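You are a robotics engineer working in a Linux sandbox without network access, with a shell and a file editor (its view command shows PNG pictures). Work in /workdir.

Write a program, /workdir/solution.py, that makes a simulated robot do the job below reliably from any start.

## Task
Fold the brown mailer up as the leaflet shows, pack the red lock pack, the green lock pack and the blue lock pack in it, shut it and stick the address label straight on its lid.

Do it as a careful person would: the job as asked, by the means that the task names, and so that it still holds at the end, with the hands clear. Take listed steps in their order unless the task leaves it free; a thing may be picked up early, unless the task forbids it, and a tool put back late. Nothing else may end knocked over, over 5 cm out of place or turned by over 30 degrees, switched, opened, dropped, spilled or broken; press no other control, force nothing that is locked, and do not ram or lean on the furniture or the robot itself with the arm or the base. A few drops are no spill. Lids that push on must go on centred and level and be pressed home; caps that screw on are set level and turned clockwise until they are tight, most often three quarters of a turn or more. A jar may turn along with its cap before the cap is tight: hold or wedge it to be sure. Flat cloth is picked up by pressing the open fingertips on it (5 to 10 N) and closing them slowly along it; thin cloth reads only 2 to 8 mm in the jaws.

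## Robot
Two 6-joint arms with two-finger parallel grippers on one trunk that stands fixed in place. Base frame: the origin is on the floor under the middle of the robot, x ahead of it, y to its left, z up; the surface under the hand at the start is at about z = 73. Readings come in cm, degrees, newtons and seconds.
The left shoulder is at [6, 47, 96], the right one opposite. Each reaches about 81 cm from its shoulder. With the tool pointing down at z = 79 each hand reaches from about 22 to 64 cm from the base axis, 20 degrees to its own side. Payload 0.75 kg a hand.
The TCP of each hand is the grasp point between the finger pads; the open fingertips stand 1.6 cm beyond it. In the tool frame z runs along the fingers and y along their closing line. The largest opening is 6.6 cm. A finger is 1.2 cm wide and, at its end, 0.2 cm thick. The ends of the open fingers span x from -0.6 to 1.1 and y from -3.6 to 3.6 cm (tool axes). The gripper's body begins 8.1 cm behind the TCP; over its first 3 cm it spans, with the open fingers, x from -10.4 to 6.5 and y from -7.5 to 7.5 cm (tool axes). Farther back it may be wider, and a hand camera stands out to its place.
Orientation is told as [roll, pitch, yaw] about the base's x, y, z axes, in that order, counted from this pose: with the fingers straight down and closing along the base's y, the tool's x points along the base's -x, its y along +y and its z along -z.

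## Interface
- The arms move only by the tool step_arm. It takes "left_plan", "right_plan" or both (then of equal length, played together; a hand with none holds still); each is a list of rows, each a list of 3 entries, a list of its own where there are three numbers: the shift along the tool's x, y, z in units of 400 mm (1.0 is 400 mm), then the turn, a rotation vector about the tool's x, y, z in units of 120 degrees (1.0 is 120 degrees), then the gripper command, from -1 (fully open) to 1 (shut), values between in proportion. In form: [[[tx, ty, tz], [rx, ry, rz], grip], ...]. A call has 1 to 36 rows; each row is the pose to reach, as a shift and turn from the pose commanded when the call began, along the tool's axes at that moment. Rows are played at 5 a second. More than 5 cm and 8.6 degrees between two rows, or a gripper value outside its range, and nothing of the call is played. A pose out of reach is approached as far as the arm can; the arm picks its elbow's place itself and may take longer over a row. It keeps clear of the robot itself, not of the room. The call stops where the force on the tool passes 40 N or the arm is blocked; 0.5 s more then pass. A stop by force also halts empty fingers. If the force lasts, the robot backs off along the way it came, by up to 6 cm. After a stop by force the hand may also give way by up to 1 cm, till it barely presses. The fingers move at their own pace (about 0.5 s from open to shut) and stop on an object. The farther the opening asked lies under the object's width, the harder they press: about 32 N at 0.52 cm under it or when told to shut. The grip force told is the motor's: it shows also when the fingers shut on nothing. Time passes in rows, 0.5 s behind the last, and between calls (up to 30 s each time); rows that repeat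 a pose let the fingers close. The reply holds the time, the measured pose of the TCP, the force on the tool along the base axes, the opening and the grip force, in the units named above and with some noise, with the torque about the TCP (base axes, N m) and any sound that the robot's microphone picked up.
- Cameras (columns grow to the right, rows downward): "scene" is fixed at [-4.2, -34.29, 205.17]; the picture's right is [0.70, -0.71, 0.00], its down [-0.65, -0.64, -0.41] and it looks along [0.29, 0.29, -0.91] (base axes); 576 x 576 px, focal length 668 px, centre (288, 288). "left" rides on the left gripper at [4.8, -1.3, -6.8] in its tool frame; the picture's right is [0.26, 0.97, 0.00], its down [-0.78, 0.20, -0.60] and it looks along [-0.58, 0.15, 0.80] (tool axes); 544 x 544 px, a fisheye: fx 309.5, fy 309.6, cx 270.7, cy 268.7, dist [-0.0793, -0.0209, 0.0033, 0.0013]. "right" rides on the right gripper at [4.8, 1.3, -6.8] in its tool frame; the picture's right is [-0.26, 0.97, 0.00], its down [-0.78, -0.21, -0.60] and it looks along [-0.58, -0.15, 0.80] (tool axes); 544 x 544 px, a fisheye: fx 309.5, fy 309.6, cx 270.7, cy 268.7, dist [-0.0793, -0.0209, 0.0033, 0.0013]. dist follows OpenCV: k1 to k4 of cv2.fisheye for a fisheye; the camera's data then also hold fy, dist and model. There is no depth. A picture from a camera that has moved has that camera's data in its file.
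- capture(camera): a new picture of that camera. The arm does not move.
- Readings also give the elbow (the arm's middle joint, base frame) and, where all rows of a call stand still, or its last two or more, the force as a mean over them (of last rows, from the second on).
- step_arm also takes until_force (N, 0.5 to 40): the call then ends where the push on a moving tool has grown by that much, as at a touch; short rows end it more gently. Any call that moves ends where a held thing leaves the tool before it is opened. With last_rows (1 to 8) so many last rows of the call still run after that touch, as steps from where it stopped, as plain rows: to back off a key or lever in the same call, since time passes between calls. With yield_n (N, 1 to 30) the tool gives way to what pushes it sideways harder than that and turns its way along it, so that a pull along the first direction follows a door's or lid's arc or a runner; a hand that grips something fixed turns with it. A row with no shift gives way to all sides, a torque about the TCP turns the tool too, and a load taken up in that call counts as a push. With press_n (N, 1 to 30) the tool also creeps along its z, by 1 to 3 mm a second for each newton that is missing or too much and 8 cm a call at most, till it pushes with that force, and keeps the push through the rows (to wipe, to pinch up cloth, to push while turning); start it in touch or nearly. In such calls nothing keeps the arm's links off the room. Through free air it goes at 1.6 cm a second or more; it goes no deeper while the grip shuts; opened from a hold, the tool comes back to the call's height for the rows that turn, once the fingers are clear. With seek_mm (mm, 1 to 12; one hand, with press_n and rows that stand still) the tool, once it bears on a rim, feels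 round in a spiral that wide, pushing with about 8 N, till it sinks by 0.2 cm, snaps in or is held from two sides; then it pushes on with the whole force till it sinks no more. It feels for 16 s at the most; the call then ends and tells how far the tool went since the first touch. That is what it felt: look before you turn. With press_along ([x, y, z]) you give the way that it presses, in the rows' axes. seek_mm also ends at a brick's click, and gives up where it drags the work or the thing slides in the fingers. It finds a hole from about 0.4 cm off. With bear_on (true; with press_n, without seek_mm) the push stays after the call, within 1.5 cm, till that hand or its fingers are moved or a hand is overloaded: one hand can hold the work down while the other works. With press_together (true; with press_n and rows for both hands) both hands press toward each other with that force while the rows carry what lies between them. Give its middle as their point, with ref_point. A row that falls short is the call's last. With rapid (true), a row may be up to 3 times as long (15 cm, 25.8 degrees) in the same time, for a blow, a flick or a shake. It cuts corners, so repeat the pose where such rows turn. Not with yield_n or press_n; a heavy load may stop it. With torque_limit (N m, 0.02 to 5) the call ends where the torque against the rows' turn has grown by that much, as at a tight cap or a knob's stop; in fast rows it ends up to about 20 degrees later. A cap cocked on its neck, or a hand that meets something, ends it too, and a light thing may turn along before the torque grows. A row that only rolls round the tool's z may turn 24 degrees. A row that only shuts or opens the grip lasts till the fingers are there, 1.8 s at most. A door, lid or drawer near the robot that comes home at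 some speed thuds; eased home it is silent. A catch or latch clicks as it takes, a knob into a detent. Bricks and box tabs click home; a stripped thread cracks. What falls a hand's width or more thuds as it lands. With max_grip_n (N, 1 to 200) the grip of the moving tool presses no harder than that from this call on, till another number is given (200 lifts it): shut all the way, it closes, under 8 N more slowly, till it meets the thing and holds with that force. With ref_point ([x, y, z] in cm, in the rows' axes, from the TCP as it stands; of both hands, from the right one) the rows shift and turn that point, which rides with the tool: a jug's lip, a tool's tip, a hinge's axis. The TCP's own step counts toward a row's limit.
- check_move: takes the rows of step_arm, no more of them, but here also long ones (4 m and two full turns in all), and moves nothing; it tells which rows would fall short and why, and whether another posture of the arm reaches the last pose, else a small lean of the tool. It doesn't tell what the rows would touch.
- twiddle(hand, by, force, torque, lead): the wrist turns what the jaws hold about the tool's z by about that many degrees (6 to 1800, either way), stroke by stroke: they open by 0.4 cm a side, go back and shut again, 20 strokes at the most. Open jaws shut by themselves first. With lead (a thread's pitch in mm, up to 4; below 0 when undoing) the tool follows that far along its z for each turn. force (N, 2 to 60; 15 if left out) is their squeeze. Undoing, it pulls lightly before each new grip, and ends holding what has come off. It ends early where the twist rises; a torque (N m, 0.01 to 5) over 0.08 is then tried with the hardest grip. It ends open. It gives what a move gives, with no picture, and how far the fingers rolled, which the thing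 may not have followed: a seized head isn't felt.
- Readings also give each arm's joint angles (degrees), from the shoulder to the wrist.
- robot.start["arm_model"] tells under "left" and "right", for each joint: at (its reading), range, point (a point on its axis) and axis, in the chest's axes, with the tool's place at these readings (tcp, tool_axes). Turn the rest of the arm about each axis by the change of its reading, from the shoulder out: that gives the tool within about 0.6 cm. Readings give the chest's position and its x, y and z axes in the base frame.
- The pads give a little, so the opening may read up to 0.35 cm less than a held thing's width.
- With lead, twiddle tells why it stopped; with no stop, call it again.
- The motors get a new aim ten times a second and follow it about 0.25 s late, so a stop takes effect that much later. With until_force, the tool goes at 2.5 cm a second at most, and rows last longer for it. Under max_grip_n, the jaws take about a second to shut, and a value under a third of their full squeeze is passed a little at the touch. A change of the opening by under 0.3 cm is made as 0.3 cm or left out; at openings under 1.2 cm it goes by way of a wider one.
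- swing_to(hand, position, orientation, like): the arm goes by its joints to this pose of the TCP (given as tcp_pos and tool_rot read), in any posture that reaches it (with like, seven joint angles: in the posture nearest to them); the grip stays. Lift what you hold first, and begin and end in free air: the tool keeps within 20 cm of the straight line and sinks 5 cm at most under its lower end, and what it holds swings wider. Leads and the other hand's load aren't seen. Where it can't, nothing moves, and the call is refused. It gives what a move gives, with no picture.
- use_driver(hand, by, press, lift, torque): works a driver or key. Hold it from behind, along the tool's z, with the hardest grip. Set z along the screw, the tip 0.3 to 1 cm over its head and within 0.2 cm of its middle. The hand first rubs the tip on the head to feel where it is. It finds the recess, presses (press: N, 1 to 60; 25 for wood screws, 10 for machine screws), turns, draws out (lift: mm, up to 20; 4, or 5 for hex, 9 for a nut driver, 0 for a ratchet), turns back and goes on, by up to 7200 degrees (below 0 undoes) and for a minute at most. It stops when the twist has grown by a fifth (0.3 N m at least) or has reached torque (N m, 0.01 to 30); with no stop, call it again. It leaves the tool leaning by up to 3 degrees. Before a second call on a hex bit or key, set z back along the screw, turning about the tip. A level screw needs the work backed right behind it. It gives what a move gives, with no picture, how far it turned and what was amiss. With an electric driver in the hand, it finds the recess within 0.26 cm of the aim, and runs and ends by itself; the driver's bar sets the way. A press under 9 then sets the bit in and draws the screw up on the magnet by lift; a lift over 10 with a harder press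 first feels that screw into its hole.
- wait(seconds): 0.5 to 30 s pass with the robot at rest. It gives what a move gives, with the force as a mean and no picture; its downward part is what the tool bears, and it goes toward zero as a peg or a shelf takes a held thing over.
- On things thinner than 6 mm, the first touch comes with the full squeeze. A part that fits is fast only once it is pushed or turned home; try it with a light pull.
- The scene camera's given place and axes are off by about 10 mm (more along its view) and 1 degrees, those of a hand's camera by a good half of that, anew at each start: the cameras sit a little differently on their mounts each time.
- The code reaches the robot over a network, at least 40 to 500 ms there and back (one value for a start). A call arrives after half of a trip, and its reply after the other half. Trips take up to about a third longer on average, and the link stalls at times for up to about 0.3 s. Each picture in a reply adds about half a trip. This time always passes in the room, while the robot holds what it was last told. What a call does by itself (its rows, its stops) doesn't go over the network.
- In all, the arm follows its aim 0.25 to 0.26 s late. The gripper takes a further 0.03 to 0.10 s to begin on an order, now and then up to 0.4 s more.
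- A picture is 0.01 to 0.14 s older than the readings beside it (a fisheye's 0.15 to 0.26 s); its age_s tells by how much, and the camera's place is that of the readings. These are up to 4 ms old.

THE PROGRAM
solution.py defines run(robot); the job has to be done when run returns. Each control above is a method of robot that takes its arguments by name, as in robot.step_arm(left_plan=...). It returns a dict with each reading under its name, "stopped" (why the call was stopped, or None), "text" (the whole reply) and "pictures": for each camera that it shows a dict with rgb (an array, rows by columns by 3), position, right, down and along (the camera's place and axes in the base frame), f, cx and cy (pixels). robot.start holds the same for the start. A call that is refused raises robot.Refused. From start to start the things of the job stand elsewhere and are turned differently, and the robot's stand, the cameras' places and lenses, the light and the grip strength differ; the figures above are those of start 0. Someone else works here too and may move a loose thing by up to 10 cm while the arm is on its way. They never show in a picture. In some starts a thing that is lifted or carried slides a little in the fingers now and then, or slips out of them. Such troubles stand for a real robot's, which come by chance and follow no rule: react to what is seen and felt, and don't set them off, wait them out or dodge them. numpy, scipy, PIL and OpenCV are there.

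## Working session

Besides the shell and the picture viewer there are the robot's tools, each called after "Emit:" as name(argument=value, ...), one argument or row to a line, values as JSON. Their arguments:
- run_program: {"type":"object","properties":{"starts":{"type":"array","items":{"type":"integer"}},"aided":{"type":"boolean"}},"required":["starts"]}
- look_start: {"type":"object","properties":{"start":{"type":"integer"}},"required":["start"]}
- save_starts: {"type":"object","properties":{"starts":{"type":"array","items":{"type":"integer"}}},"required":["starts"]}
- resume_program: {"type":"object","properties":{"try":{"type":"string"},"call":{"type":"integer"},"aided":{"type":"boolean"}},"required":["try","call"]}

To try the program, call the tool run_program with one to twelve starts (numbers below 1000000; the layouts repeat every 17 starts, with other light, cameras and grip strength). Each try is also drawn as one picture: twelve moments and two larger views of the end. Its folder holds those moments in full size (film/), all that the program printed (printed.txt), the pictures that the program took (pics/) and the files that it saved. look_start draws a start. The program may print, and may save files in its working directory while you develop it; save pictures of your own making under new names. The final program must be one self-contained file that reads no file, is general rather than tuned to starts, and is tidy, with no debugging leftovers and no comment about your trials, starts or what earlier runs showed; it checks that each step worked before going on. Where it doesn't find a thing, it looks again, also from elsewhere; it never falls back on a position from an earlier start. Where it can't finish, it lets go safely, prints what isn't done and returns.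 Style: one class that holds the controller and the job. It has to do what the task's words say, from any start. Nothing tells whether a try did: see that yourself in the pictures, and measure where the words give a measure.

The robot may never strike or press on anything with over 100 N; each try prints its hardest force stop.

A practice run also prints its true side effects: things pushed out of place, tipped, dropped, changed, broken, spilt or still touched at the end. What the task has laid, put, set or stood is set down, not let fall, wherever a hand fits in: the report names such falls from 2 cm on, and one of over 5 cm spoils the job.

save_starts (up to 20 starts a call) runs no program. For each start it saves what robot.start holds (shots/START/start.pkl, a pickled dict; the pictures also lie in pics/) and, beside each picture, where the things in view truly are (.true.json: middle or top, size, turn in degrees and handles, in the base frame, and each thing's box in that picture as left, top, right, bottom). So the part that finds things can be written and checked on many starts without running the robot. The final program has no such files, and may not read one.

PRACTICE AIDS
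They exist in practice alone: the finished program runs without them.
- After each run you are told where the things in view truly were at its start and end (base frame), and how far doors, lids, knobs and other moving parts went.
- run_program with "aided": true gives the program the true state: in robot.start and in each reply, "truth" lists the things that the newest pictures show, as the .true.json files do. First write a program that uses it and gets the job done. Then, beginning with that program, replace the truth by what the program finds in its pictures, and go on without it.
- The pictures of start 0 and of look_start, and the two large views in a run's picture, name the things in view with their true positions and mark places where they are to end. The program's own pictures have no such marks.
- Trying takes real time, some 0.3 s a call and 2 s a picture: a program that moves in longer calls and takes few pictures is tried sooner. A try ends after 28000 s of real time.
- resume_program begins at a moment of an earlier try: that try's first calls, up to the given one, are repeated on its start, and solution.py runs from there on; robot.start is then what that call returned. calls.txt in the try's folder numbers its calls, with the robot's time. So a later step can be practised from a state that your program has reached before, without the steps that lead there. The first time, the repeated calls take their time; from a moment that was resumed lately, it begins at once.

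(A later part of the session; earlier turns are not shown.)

View /workdir/tmp/a.png

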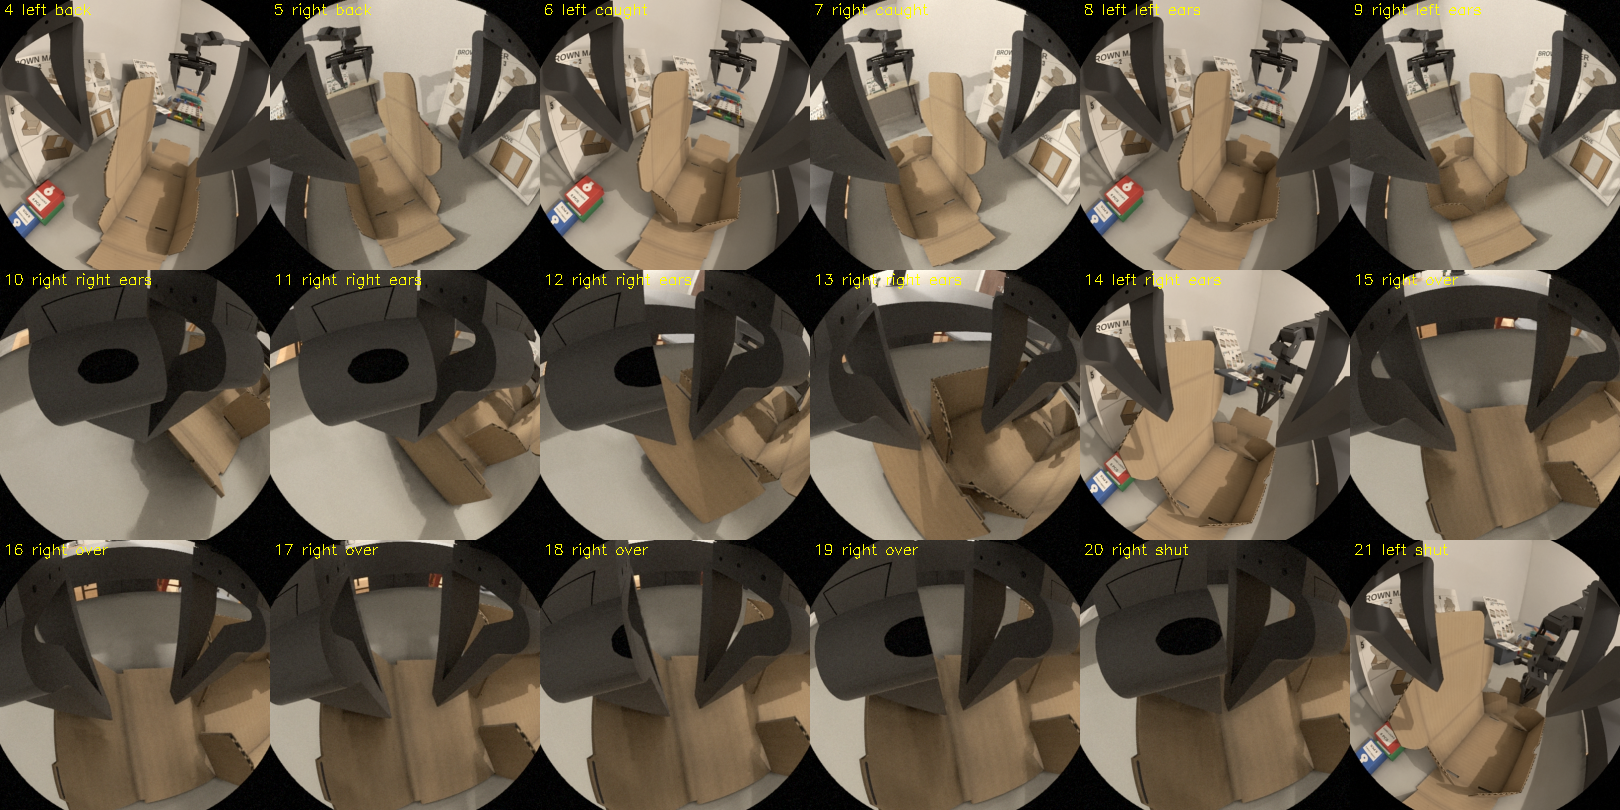

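```bash
cd /workdir; ls; wc -l src/*; cat src/00_head.py src/10_motion.py
```

```text
__pycache__
exp
lib
mk.sh
o.sh
pics
runs
shots
solution.py
src
start0
states
tmp
  136 src/00_head.py
  225 src/10_motion.py
  307 src/20_vision.py
   66 src/25_things.py
   86 src/30_hands.py
  116 src/40_packs.py
  151 src/50_fold.py
 1087 total
"""Fold the brown mailer, pack the three lock packs, shut it and label it.

Lengths are in cm and angles in degrees. A pose is a 4 x 4 matrix. The box frame lies
on the table under the middle of the mailer's base, with X toward the lid and Y to the
left. Hand poses in it are written for either hand alike, with Y toward that hand's side.
"""
import cv2
import numpy as np
from scipy.ndimage import gaussian_filter, map_coordinates
from scipy.optimize import least_squares
from scipy.spatial import ConvexHull
from scipy.spatial.transform import Rotation

SIDE = {'left': 1, 'right': -1}
OTHER = {'left': 'right', 'right': 'left'}
TABLE = 73.0
CARD = 0.3
OPEN = 6.6
PACK = np.array([7.2, 4.8, 2.0])
COLOURS = ('red', 'green', 'blue')
JOINTS = [0, 1, 3, 4, 5, 6]
PLAY = np.array([0.14, 0.76, 0.48, 0.15, 0.2, 0.13])  # how far friction lets each joint trail
STIFFNESS = np.array([130, 500, 500, 140, 140, 60])  # of each joint, in N cm a degree
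DOWN = np.diag([-1.0, 1.0, -1.0])
UP = np.array([0.0, 0.0, 1.0])


def turn(vector):
    return Rotation.from_rotvec(np.array(vector, float), degrees=True).as_matrix()


def turn_of(rotation):
    return Rotation.from_matrix(rotation).as_rotvec(degrees=True)


def tool_axes(angles):
    return Rotation.from_euler('xyz', angles, degrees=True).as_matrix() @ DOWN


def frame(rotation=None, origin=(0, 0, 0)):
    pose = np.eye(4)
    if rotation is not None:
        pose[:3, :3] = rotation
    pose[:3, 3] = origin
    return pose


def on_table(x, y, yaw):
    return frame(turn([0, 0, yaw]), [x, y, TABLE])


FLOOR = on_table(0, 0, 0)


def heading(pose):
    return np.degrees(np.arctan2(pose[1, 0], pose[0, 0]))


def inverse(pose):
    return frame(pose[:3, :3].T, -pose[:3, :3].T @ pose[:3, 3])


def carry(pose, points):
    return np.asarray(points, float) @ pose[:3, :3].T + pose[:3, 3]


def unit(vectors):
    vectors = np.asarray(vectors, float)
    return vectors / (np.linalg.norm(vectors, axis=-1, keepdims=True) + 1e-12)


def between(a, b, share):
    swing = turn(share * turn_of(a[:3, :3].T @ b[:3, :3]))
    return frame(a[:3, :3] @ swing, a[:3, 3] + share * (b[:3, 3] - a[:3, 3]))


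def apart(a, b):
    """Distance and angle between two poses."""
    return np.linalg.norm(a[:3, 3] - b[:3, 3]), np.linalg.norm(turn_of(a[:3, :3].T @ b[:3, :3]))


def sin(angle):
    return np.sin(np.radians(angle))


def cos(angle):
    return np.cos(np.radians(angle))


def corners(size):
    """The corners of a block that stands on the origin."""
    return np.array([[x, y, z] for x in (-0.5, 0.5) for y in (-0.5, 0.5) for z in (0, 1)]) * size


def outside(outline, points):
    """How far each point lies outside the convex hull of an outline in the plane (below 0: inside)."""
    sides = ConvexHull(outline[:, :2]).equations
    return (points[..., :2] @ sides[:, :2].T + sides[:, 2]).max(-1)


def blank_panels():
    """The flat blank. Each panel: parent, crease's distance, outward direction, outline."""
    def both(half):
        return half + [(x, -y) for x, y in half[::-1]]

    ear = [(6.3, 9), (6.3, 14.2), (6.6, 14.45), (10.55, 14.45), (11.95, 12.1), (12.1, 9)]
    wing = [(12.5, 8.2), (13.1, 10), (14.2, 11.35), (15.6, 12.45), (17.5, 13.6), (21.1, 13.6), (23.05, 8.2)]
    inner = [(-5.7, 16.3), (-5.5, 22.55), (-4.3, 22.55), (-4.1, 22.85), (-2.2, 22.85), (-1.9, 22.55)]
    inner += [(-x, y) for x, y in inner[::-1]]
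    panels = {
        'base': (None, 0, (0, 0), both([(-5.9, 9.33), (5.9, 9.33)])),
        'front': ('base', 5.9, (-1, 0), both([(-11.0, 0.01), (-12.2, 1.3), (-12.2, 9), (-5.9, 9)])),
        'back': ('base', 5.9, (1, 0), both([(5.9, 9), (12.2, 9)])),
        'lid': ('back', 12.2, (1, 0), both([(12.2, 8.2), (23.7, 8.2)])),
        'tuck': ('lid', 23.7, (1, 0), both([(23.7, 7.75), (27.4, 7.75), (28.8, 7.2), (29.35, 5.8)])),
    }
    for side, s in SIDE.items():
        for name, parent, crease, outline in (
                ('front ear', 'front', 9.0, [(-x, y) for x, y in ear]),
                ('back ear', 'back', 9.0, ear),
                ('wing', 'lid', 8.2, wing),
                ('outer', 'base', 9.33, [(-6.05, 9.33), (-6.05, 15.64), (6.05, 15.64), (6.05, 9.33)]),
                ('top', f'{side} outer', 15.64, [(-6.05, 15.64), (-5.7, 16.3), (5.7, 16.3), (6.05, 15.64)]),
                ('inner', f'{side} top', 16.3, inner)):
            panels[f'{side} {name}'] = (parent, crease, (0, s), [(x, s * y) for x, y in outline])
    return panels


PANELS = blank_panels()
NAMES = list(PANELS)


class Failed(Exception):
    """A step could not be done."""


class MailerJob:
    """Drives the two arms through the job and watches the work with the hand cameras."""

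    def __init__(self, robot):
        self.robot = robot
        self.now = robot.start
        self.chain, self.mount, self.sent, self.aim, self.width = {}, {}, {}, {}, {}
        self.offset = {hand: np.zeros(6) for hand in SIDE}  # true joint angles less the read ones
        self.sag = {hand: 0.2 * np.eye(6)[1] for hand in SIDE}  # where the joints rest beside their command
        self.slack = {hand: np.zeros(6) for hand in SIDE}  # the side of its play each joint is driven on
        self.force = {hand: np.zeros(3) for hand in SIDE}  # what each fingertip is meant to push with
        self.bend = {hand: np.zeros(6) for hand in SIDE}  # how far that force bends the joints
        self.mount_error = {hand: frame() for hand in SIDE}
        self.grey = {}
        self.box = on_table(28, 0, 0)
        self.fold = dict.fromkeys(NAMES, 0.0)
        self.line = 0.0  # the y on which the mailer is worked on
        self.packs = {}
        self.prepare_blank()
        for hand in SIDE:
            self.chain[hand] = self.read_chain(robot.start['arm_model'][hand])
            self.mount[hand] = inverse(self.read_pose(hand)) @ self.camera_pose(robot.start['pictures'][hand])
            self.width[hand] = OPEN
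            self.sent[hand] = self.read_pose(hand)
            self.aim[hand] = self.joints(hand)

    # ------------------------------------------------------------------ arms

    def read_chain(self, model):
        axes = unit(np.array(model['axis'])[JOINTS])
        chest = np.array(self.now['chest position'])
        tool = Rotation.from_matrix(np.array(model['tool_axes']).T).as_matrix()
        return dict(zero=np.array(model['at'])[JOINTS], limits=np.array(model['range'])[JOINTS],
                    points=np.array(model['point'])[JOINTS] + chest, axes=axes,
                    cross=np.array([np.cross(np.eye(3), axis) for axis in axes]),
                    tool=frame(tool, np.array(model['tcp']) + chest))

    def forward(self, hand, joints, jacobian=False):
        chain = self.chain[hand]
        rotation, origin, points, axes = np.eye(3), np.zeros(3), [], []
        for point, axis, cross, angle in zip(chain['points'], chain['axes'], chain['cross'], joints - chain['zero']):
            points.append(rotation @ point + origin)
            axes.append(rotation @ axis)
            step = np.eye(3) + sin(angle) * cross + (1 - cos(angle)) * cross @ cross
            origin = origin + rotation @ (point - step @ point)
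            rotation = rotation @ step
        pose = frame(rotation, origin) @ chain['tool']
        if not jacobian:
            return pose
        return pose, np.vstack([np.cross(axes, pose[:3, 3] - np.array(points)).T, np.transpose(axes)])

    def solve(self, hand, goal, joints=None):
        """Joint angles for a tool pose, as near to it as the arm gets with its elbow and wrist bent the usual way."""
        limits = self.chain[hand]['limits']
        low = np.maximum(limits[:, 0] + 2, [-180, -180, 12, -160, 12, -180]) + self.offset[hand]
        high = np.minimum(limits[:, 1] - 1.5, [180, 180, 180, 160, 180, 180]) + self.offset[hand]
        if joints is None:
            joints = np.array([45, 25, 85, 0, 70, 45.0])
            twist = (inverse(self.forward(hand, joints)) @ goal)[:2, :2]
            spin = np.degrees(np.arctan2(twist[1, 0] - twist[0, 1], np.trace(twist)))
            joints[5] += spin * np.sign(self.chain[hand]['axes'][5] @ self.chain[hand]['tool'][:3, 2])
            tries = [self.solve(hand, goal, np.clip(joints + [0, 0, 0, 0, 0, lap], low, high))
                     for lap in (0, -360, 360) if abs(joints[5] + lap) < 260]
            return min(tries, key=lambda joints: np.dot(apart(self.forward(hand, joints), goal), [5, 1]))
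        weight = np.array([1, 1, 1, 12, 12, 12])
        for _ in range(40):
            pose, jacobian = self.forward(hand, joints, True)
            miss = np.r_[goal[:3, 3] - pose[:3, 3], np.radians(turn_of(goal[:3, :3] @ pose[:3, :3].T))] * weight
            jacobian = jacobian * weight[:, None]
            pull = jacobian.T @ miss
            jacobian[:, ((joints <= low) & (pull < 0)) | ((joints >= high) & (pull > 0))] = 0
            step = np.degrees(np.linalg.solve(jacobian.T @ jacobian + 0.3 * np.eye(6), jacobian.T @ miss))
            joints = np.clip(joints + step * min(1, 15 / (np.abs(step).max() + 1e-9)), low, high)
            if np.abs(step).max() < 0.01:
                break
        return joints

    def route(self, hand, way):
        """The waypoints, with more between them where a wide turn has to follow the wrist's own joints."""
        last, joints, route = (self.aimed(hand), self.width[hand]), self.aim[hand] + self.offset[hand], []
        for pose, width, force in way:
            goal = self.solve(hand, pose)
            count = int(np.abs(goal - joints)[3:].max() / 21) + 1
            for share in np.arange(1, count) / count:
                turned = self.forward(hand, joints + share * (goal - joints))[:3, :3]
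                route.append((frame(turned, between(last[0], pose, share)[:3, 3]), last[1] + share * (width - last[1]), force))
            route.append((pose, width, force))
            last, joints = (pose, width), goal
        return route

    def read_pose(self, hand):
        return frame(tool_axes(self.now[hand + '_tool_rot']), self.now[hand + '_tcp_pos'])

    def joints(self, hand, pose=None):
        """The joint angles as read, refined by the finer reading of the tool's pose."""
        goal = self.read_pose(hand) if pose is None else pose
        joints = np.array(self.now[hand + '_joint angles'])[JOINTS]
        weight = np.array([1, 1, 1, 20, 20, 20])
        for _ in range(4):
            pose, jacobian = self.forward(hand, joints, True)
            miss = np.r_[goal[:3, 3] - pose[:3, 3], np.radians(turn_of(goal[:3, :3] @ pose[:3, :3].T))] * weight
            jacobian = jacobian * weight[:, None]
            joints = joints + np.degrees(np.linalg.solve(jacobian.T @ jacobian + np.eye(6), jacobian.T @ miss))
        return joints

    def tool(self, hand):
        """Where the tool truly is."""
        return self.forward(hand, self.joints(hand) + self.offset[hand])

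    def aimed(self, hand):
        """Where the tool was last meant to be."""
        return self.forward(hand, self.aim[hand] + self.offset[hand])

    def move(self, left=None, right=None, pace=3.0, touching=False, rest=0, **options):
        """Take the hands through their waypoints, each (pose, opening, force); False if that was cut short.

        In free air the way starts from the measured pose, and what is missed at its end
        corrects the estimate of the sag.
        """
        ways = {hand: way if isinstance(way, list) else [way]
                for hand, way in (('left', left), ('right', right)) if way is not None}
        if not touching:
            self.restart(ways)
            ways = {hand: self.route(hand, way) for hand, way in ways.items()}
        last = {hand: (self.aimed(hand), self.width[hand], self.force[hand]) for hand in ways}
        rows = []
        for index in range(max(map(len, ways.values()))):
            goal = {hand: way[min(index, len(way) - 1)] for hand, way in ways.items()}
            gaps = np.array([[*apart(last[hand][0], goal[hand][0]), np.linalg.norm(goal[hand][2] - last[hand][2])]
                             for hand in ways])
            count = max(1, int(np.ceil((gaps / [pace, min(7.0, 6 * pace), 4.0]).max() - 0.02)))
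            for share in np.arange(1, count + 1) / count:
                rows.append({})
                for hand in ways:
                    width, force = (a + share * (b - a) for a, b in zip(last[hand][1:], goal[hand][1:]))
                    rows[-1][hand] = self.lead(hand, between(last[hand][0], goal[hand][0], share), force), width
            last = goal
        done = self.play(rows + rows[-1:] * rest, **options)
        if not done:
            self.restart(ways)
        elif not touching:
            for hand in ways:
                miss = np.clip(self.joints(hand) - self.aim[hand], -1, 1)
                self.sag[hand] = np.clip(self.sag[hand] + 0.25 * miss * np.abs(self.slack[hand]), -2, 2)
        return done

    def restart(self, hands):
        for hand in hands:
            self.aim[hand], self.force[hand], self.bend[hand] = self.joints(hand), np.zeros(3), np.zeros(6)

    def lead(self, hand, pose, force):
        """The command that brings the tool from its last aim to this true pose, pushing with this force.

        The joints are led by what the force bends them and by their friction's play.
        """
        joints = self.solve(hand, pose, self.aim[hand] + self.offset[hand]) - self.offset[hand]
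        bend = self.forward(hand, joints, True)[1].T @ np.r_[force, np.cross(1.6 * pose[:3, 2], force)] / STIFFNESS
        step = joints + bend - self.aim[hand] - self.bend[hand]
        self.slack[hand] = np.clip(self.slack[hand] + step / 0.1, -1, 1)
        self.aim[hand], self.force[hand], self.bend[hand] = joints, force, bend
        lever = np.linalg.norm((pose[:3, 3] - 12 * pose[:3, 2] - self.chain[hand]['points'][1])[:2]) / 50
        shoulder = np.eye(6)[1] * (lever - 0.8)  # the shoulder sags and sticks more, the farther the arm reaches
        return self.forward(hand, joints + bend - self.sag[hand] - shoulder + (PLAY + 0.55 * shoulder) * self.slack[hand])

    def play(self, rows, **options):
        """Send rows of {hand: (command, opening)}, split to the limits of step_arm."""
        last, steps = {hand: self.sent[hand] for hand in rows[0]}, []
        for row in rows:
            gaps = np.array([apart(last[hand], row[hand][0]) for hand in row])
            count = max(1, int(np.ceil((gaps / [4.8, 8.4]).max())))
            steps += [{hand: (between(last[hand], pose, (k + 1) / count), width) for hand, (pose, width) in row.items()}
                      for k in range(count)]
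            last = {hand: row[hand][0] for hand in row}
        for first in range(0, len(steps), 36):
            part, plans = steps[first:first + 36], {}
            for hand in last:
                shifts = [(inverse(self.sent[hand]) @ row[hand][0], row[hand][1]) for row in part]
                plans[hand + '_plan'] = [[(shift[:3, 3] / 40).tolist(), (turn_of(shift[:3, :3]) / 120).tolist(),
                                          float(np.clip(1 - 2 * width / OPEN, -1, 1))] for shift, width in shifts]
            self.now = self.robot.step_arm(**plans, **options)
            short = [hand for hand in last if self.now['stopped'] or f'{hand} hand out of reach' in self.now['text']]
            for hand in last:
                self.sent[hand] = self.read_pose(hand) if hand in short else part[-1][hand][0]
                self.width[hand] = part[-1][hand][1]
            if short:
                return False
        return True

    def go(self, left=None, right=None, within=0.25, **options):
        """Move through free air, then take up what the hands still miss."""
        ways = {hand: way if isinstance(way, list) else [way]
                for hand, way in (('left', left), ('right', right)) if way is not None}
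        done = self.move(**ways, **options)
        for _ in range(2):
            off = {hand: way[-1] for hand, way in ways.items() if apart(self.tool(hand), self.aimed(hand))[0] > within}
            if done and off:
                done = self.move(**off)
        return done

    def grip(self, hand, width, **options):
        self.play([{hand: (self.sent[hand], width)}] * 3, **options)

    def tip(self, hand, point, angles, width=0.0, finger=0, place=None, force=(0, 0, 0)):
        """The waypoint that puts a fingertip on a point of the box frame (Y toward this hand's side).

        The angles are the wrist's lean toward its own side, its lean ahead and its spin. Finger -1
        is the one on the hand's own side at no spin, 1 the other, 0 the middle between them.
        """
        s = -SIDE[hand]
        rotation = Rotation.from_euler('XYZ', np.multiply(angles, [s, 1, s]), degrees=True).as_matrix() @ DOWN
        end = [0.25, s * finger * (width / 2 + 0.1), 1.6]
        pose = frame(rotation, np.array(point, float) * [1, -s, 1] - rotation @ end)
        place = self.box if place is None else place
        return place @ pose, width, place[:3, :3] @ np.multiply(force, [1, -s, 1])

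    def tip_at(self, hand, finger=0):
        """Where that fingertip is, in the same terms."""
        s = -SIDE[hand]
        end = [0.25, s * finger * (self.now[hand + '_width'] / 2 + 0.1), 1.6]
        return carry(inverse(self.box) @ self.tool(hand), end) * [1, -s, 1]

    def shifted(self, hand, shift, width=None, force=(0, 0, 0)):
        """The waypoint that lies this far, in base axes, from the last aim."""
        return frame(None, shift) @ self.aimed(hand), self.width[hand] if width is None else width, np.array(force, float)
```

```bash
cd /workdir; cat src/30_hands.py src/50_fold.py
```

```text
    # ------------------------------------------------------------------ common moves

    def home(self, hand):
        """Beside and above the mailer, with all of it in the hand camera's view."""
        return self.tip(hand, [2, 18, 20], [25, 0, 80], OPEN, place=on_table(max(31, self.box[0, 3]), self.line, 0))

    def park(self, *hands):
        self.move(**{hand: self.home(hand) for hand in hands or SIDE}, pace=4.0, rest=1)

    def rise(self, hand, height=4.0, width=None):
        self.move(**{hand: self.shifted(hand, height * UP, width)}, touching=True)

    def strain(self, hand, pose):
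        """How far a pose lies out of the arm's easy reach or too near the platform, in cm."""
        joints = self.solve(hand, pose)
        distance, angle = apart(self.forward(hand, joints), pose)
        x, _, z = carry(pose, np.concatenate(self.hand_blocks(OPEN))).T
        cramped = np.maximum([22 - joints[2], 22 - joints[4], abs(joints[5]) - 160], 0).sum() / 10
        return distance + angle / 5 + cramped + max(0, np.minimum(20.3 - x, 86 - z).max())

    def look(self, hands=SIDE, loose=None, span=4, views=None):
        """Follow the box and its loose creases (name: how unsure) in new pictures; gives the matched edges."""
        loose = loose or {}
        for wide in (False, True, True):
            views, box, fold = views or [self.picture(hand) for hand in hands], self.box, dict(self.fold)
            for reach, grain in [(12, 2.0)] * wide + [(span, 1.0)] * (span > 0):
                box = self.search(views, fold, box, reach, np.arange(-2, 2.1, 0.5 / grain) * reach * grain, grain)
                for name in loose:
                    fold[name] = self.scan(views, box, fold, name) if loose[name] > 9 else fold[name]
            box, fold, _, edges = self.track(views, box, fold, loose)
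            if edges['good'][edges['free']].mean() > 0.55:
                self.box, self.fold = box, fold
                return edges
            say('   poor look',edges['good'][edges['free']].mean())
            if wide:
                self.park(*hands)
                views = None
        raise Failed('the mailer was lost from sight')

    def hold(self, hand, point, angles, press=16, above=5.0):
        """Press the card on the table with the shut fingertips."""
        self.move(**{hand: [self.tip(hand, [*point, z], angles) for z in (above, 1.2)]})
        self.move(**{hand: [self.tip(hand, [*point, CARD], angles, force=-force * UP) for force in (0, press)]},
                  pace=1.0, touching=True)

    def clamp(self, hand, point=(0.5, 20), width=OPEN, press=20):
        """Press this hand's side wall on the table with both open fingertips, so that the blank cannot turn."""
        def at(tilt, height, force=0):
            return self.tip(hand, [*point, height], [10, tilt, -90], width, force=-force * UP)

        self.move(**{hand: [at(4, 6), at(4, 1.5)]})
        heights = []
        for tilt in (4, -4):
            self.move(**{hand: [at(tilt, 0.55), at(tilt, 0.55, 10)]}, pace=1.0, touching=True)
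            heights.append(min(self.tip_at(hand, finger)[2] for finger in (-1, 1)))
        tilt = np.clip(np.degrees((heights[1] - heights[0]) / (width + 0.2)), -3, 3)
        self.move(**{hand: at(tilt, np.mean(heights), press)}, touching=True)
        say('   clamp',hand,np.round(heights,2),round(tilt,1),[round(self.tip_at(hand,f)[2],2) for f in (1,-1)],self.now[hand+'_contact_force'],self.now[hand+'_torque'])

    def unhold(self, hand, shift=(0, 0, 5)):
        self.move(**{hand: [self.shifted(hand, 0.3 * UP), self.shifted(hand, shift)]}, touching=True)

    def drag(self, goal, spots):
        """Slide the flat blank to a place under one fingertip of each hand."""
        start, ways = self.box, {}
        self.move(**{hand: [self.tip(hand, [*spots[hand], z], [0, 0, 0]) for z in (6, 1.2)] for hand in SIDE})
        for hand in SIDE:
            poses = [self.tip(hand, [*spots[hand], CARD], [0, 0, 0], place=between(start, goal, share))[0]
                     for share in (0, 0, 0, 0.33, 0.67, 1)]
            along = unit(poses[-1][:3, 3] - poses[0][:3, 3])
            ways[hand] = [(pose, 0.0, force) for pose, force in zip(poses, [0 * UP, -12 * UP] + [5 * along - 12 * UP] * 4)]
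        self.move(**ways, pace=1.2, touching=True)
        self.box = goal
        self.move(**{hand: [self.shifted(hand, z * UP) for z in (0.5, 6)] for hand in SIDE}, touching=True)

    def bring(self, x, spots, within=0.7):
        """Slide the mailer square in front of the robot, this far ahead."""
        goal = on_table(x, self.line, 0)
        for _ in range(4):
            if np.max(np.divide(apart(self.box, goal), [within, 3 * within])) < 1:
                return
            self.drag(goal, spots)
            self.park()
            self.look()
        raise Failed('the mailer could not be brought into place')

    # ------------------------------------------------------------------ folding

    def spot(self, name, angle, point):
        """Where in the box frame a point of the flat blank is, with its panel's crease at this angle."""
        return carry(self.panel_poses(frame(), {**self.fold, name: angle})[NAMES.index(name)], point)

    def catch_edge(self, hand, place, edge, length, pitch=0, spin=0, gap=0.6):
        """Close one fingertip against a free edge while the other presses on the card; whether it grips.

        In the frame of this place the flap points toward the hand's own side.
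        """
        def at(roll, height, press=0.0, push=0.0):
            point = [edge[0], edge[1] + gap - OPEN / 2, height + 0.55 * abs(sin(pitch))]
            return self.tip(hand, point, [roll, pitch, spin], OPEN, place=place, force=[0, -push, -press])

        self.go(**{hand: [at(0, 5), at(0, 1.4)]})
        self.move(**{hand: [at(0, CARD), at(0, CARD, 10)]}, pace=0.7, touching=True)
        card = self.tip_at(hand, cos(spin))[2]
        self.move(**{hand: at(5, CARD, 10)}, touching=True)
        roll = np.clip(np.degrees((card - self.tip_at(hand, -cos(spin))[2] - 0.06) / (OPEN + 0.2)), -1, 4)
        self.move(**{hand: at(roll, CARD / 2, 16, 3)}, touching=True)
        self.play([{hand: (self.sent[hand], length - 1.8)}], max_grip_n=7)
        return self.now[hand + '_width'] > length - 1.3

    def roll_up(self, hand, place, edge, length, most, pitch=0, spin=0, gap=0.6):
        """Catch a flap's edge, roll it up as far as the arm reaches and let it go."""
        caught = self.catch_edge(hand, place, edge, length, pitch, spin, gap)
        start, width, force = self.aimed(hand), self.width[hand], self.force[hand]
        pivot = carry(place, [edge[0], SIDE[hand] * (edge[1] - length - 0.2), CARD / 2])

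        def at(angle):
            rotation = turn(SIDE[hand] * angle * place[:3, 0])
            return frame(rotation, pivot - rotation @ pivot) @ start

        angle = caught * next((angle for angle in range(most, 20, -3) if self.strain(hand, at(angle)) < 0.3), 20)
        if caught:
            steps = (1, 2, 3.5, 6, *np.linspace(10, angle, angle // 4))
            self.move(**{hand: [(at(step), width, force) for step in steps]}, touching=True, rest=4)
            caught = self.now[hand + '_width'] > width + 0.4
        say('   roll',angle,caught,self.now[hand + '_width'])
        self.move(**{hand: [(at(angle), OPEN, share * force) for share in (0.3, 0)]}, touching=True, max_grip_n=200)
        self.move(**{hand: [self.shifted(hand, 3 * UP), (frame(None, 7 * UP) @ start, OPEN, np.zeros(3))]}, touching=True)
        return angle * caught

    def fork(self, angle, point, width=OPEN):
        """The left hand's waypoint with its lower fingertip on a point of the back wall's plane."""
        return self.tip('left', self.spot('back', angle, point), [58, 0, np.interp(angle, [0, 36, 150], [0, 40, 93])], width, finger=-1)

    def open_wing(self):
        """Crease the left wing till a finger fits under it."""
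        for attempt in range(6):
            peak = self.fold['left wing'] + self.roll_up('left', self.box, (19.9, 13.6), 5.4, 44, pitch=-22)
            self.fold['left wing'] = max(self.fold['left wing'], 0.5 * (peak - 13))
            self.park('left')
            self.look(loose={'left wing': 8})
            if self.fold['left wing'] > 12.5:
                return
        raise Failed('the lid could not be lifted off the table')

    def swing_back_wall(self, peak):
        """Push the back wall over to an angle with a finger behind the lid."""
        rest, x = self.fold['back'], 19.3 if peak < 100 else 18.2
        if rest < 15:
            self.go(left=[self.fork(0, [x, 16.5, z]) for z in (5, 0.7)])
            way = [self.fork(angle, [x, y, 0.45]) for angle, y in ((0, 14.5), (0, 9.0), (3, 8.4), (8, 7.6), (16, 7))]
        else:
            self.go(left=[self.fork(rest, [x, 17, z]) for z in (2, -2.0)])
            way = [self.fork(rest, [x, 8.5, -2.0])]
        way += [self.fork(angle, [x, 7, 0]) for angle in (*np.arange(max(30, rest + 5), peak, 8), peak)]
        self.move(left=way, pace=1.2, touching=True, rest=12)
        self.peek('scene',tag='peak')
        rest = 0.55 * peak
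        way = [self.fork(angle, [x, 7, 0]) for angle in np.arange(peak, rest - 15, -8)]
        self.move(left=way + [self.fork(rest - 15, [x, 18, 0])], pace=2.0, touching=True)
        self.fold['back'] = rest

    def front_hook(self, angle, reach, drop=0.0, width=2.0):
        """The right hand's waypoint with its near fingertip behind the front wall."""
        point = [3.2, 5.9 + reach * cos(angle), CARD / 2 + reach * sin(angle) - drop]
        lean = np.interp(angle, [20, 60, 150], [2, 14, 8])
        return self.tip('right', point, [lean, 17, 0], width, -1, self.box @ frame(turn([0, 0, -90])))

    def sweep_front_wall(self, peak):
        """Hook the front wall's edge and push it over."""
        rest = self.fold['front']
        drop = min(1.3, 6.3 * sin(rest) - 0.6)
        self.go(right=[self.front_hook(rest, 7.0, down, OPEN) for down in (-4, drop + 0.7 * sin(rest))])
        self.play([{'right': (self.sent['right'], 3.0)}], max_grip_n=4)
        width = self.now['right_width']; self.where('right',-1); self.where('left'); self.peek('right')
        reach = 7.1 - (OPEN - width) / 2
        way = [self.front_hook(angle, reach, drop - 0.6 * max(0, sin(angle) - sin(rest)), width) for angle in np.arange(rest + 2, 58, 5)]
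        self.move(right=[(pose, 3.0, force) for pose, _, force in way], pace=0.8, touching=True); self.where('right',-1); self.where('left'); self.peek('right')
        way = [self.front_hook(angle, 5.0, width=3.0) for angle in np.linspace(72, peak, 8)]
        self.move(right=way, pace=1.0, touching=True, rest=12, max_grip_n=200); self.where('right',-1); self.peek('right')
        way = [self.front_hook(angle, 5.0, width=3.0) for angle in np.linspace(peak, 70, 6)] + [self.front_hook(70, 5, -6, 3.0)]
        self.move(right=way, pace=1.5, touching=True)
        self.fold['front'] = 0.58 * peak

    def ear_push(self, hand, wall, angle, lift=0.0):
        """The waypoint with the shut fingertips on the outside of an ear: low at first, to spare the wall."""
        name, back = f'{hand} {wall} ear', wall == 'back'
        ahead = np.interp(angle, [10, 70, 130], [20, -18, -26] if back else [-20, -8, -8])
        lean, height, reach, give = (np.interp(angle, [15, 80, 130], values)
                                     for values in ([42, 48, 50], [7.4, 8.6, 8.2], [13.5, 13.1, 12.9], [12, 6, 12]))
        fold = {**self.fold, wall: self.fold[wall] + give * (angle > -10), name: angle}
        point = carry(self.panel_poses(frame(), fold)[NAMES.index(name)], [height if back else -height, SIDE[hand] * reach, -0.3])
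        return self.tip(hand, point * [1, SIDE[hand], 1] + lift * np.array([0, 1, 1]), [lean, ahead, 0])

    def sweep_ear(self, hand, wall, peak=140):
        """Push an ear in, past its place."""
        name = f'{hand} {wall} ear'
        start = self.fold[name] - 25
        self.move(**{hand: [self.ear_push(hand, wall, start, lift) for lift in (5, 0)]})
        self.move(**{hand: [self.ear_push(hand, wall, angle) for angle in np.linspace(start + 16, 40, 4)]},
                  pace=1.2, touching=True)
        self.move(**{hand: [self.ear_push(hand, wall, angle) for angle in np.linspace(55, peak, 7)]},
                  pace=1.2, touching=True, rest=8)
        self.move(**{hand: [self.ear_push(hand, wall, angle, lift) for angle, lift in ((100, 0), (70, 0.5), (60, 6))]},
                  touching=True)
        self.fold[name] = 0.56 * peak

    def claw(self, hand, y, z, lean, width):
        """The waypoint with the inner fingertip here in the side wall's cross-section."""
        return self.tip(hand, [-0.8, y, z], [lean, -4, 180 - 1.5 * lean], width, -1)

    def open_side(self, hand):
        """Crease a side's inner wall till a finger fits under its edge."""
        name = f'{hand} inner'
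        for attempt in range(6):
            peak = self.fold[name] + self.roll_up(hand, self.box, (-0.8, 22.55), 6.25, 44, pitch=-6, spin=180, gap=0.45)
            self.fold[name] = max(self.fold[name], 0.5 * (peak - 13))
            self.park(hand)
            self.look(loose={name: 8})
            if self.fold[name] > 12.5:
                return
        raise Failed(f'the {hand} side wall could not be lifted off the table')

    def raise_side(self, hand):
        """Lift a side wall and lay its inner half over the ears."""
        rest = self.fold[f'{hand} inner']

        def arc(angle, reach, drop):
            return self.claw(hand, 16.3 + reach * cos(angle), CARD / 2 + reach * sin(angle) - drop, 14, 0)

        drop = min(1.3, 6.25 * sin(rest) - 0.6)
        self.go(**{hand: [arc(rest, 7.6, down) for down in (-4, drop + 1.3 * sin(rest))]})
        self.move(**{hand: [arc(angle, 5.7, drop - 0.3 * sin(angle)) for angle in np.arange(rest, 50, 6)]}, pace=0.8, touching=True)
        self.where(hand,-1); self.peek(hand)
        for point in ((17.3, 5.6, 14, 0), (13.5, 7.8, 14, 1), (8.6, 8.0, 10, 4)):
            self.move(**{hand: self.claw(hand, *point)}, pace=1.0, touching=True); self.where(hand,-1); self.peek(hand)
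```

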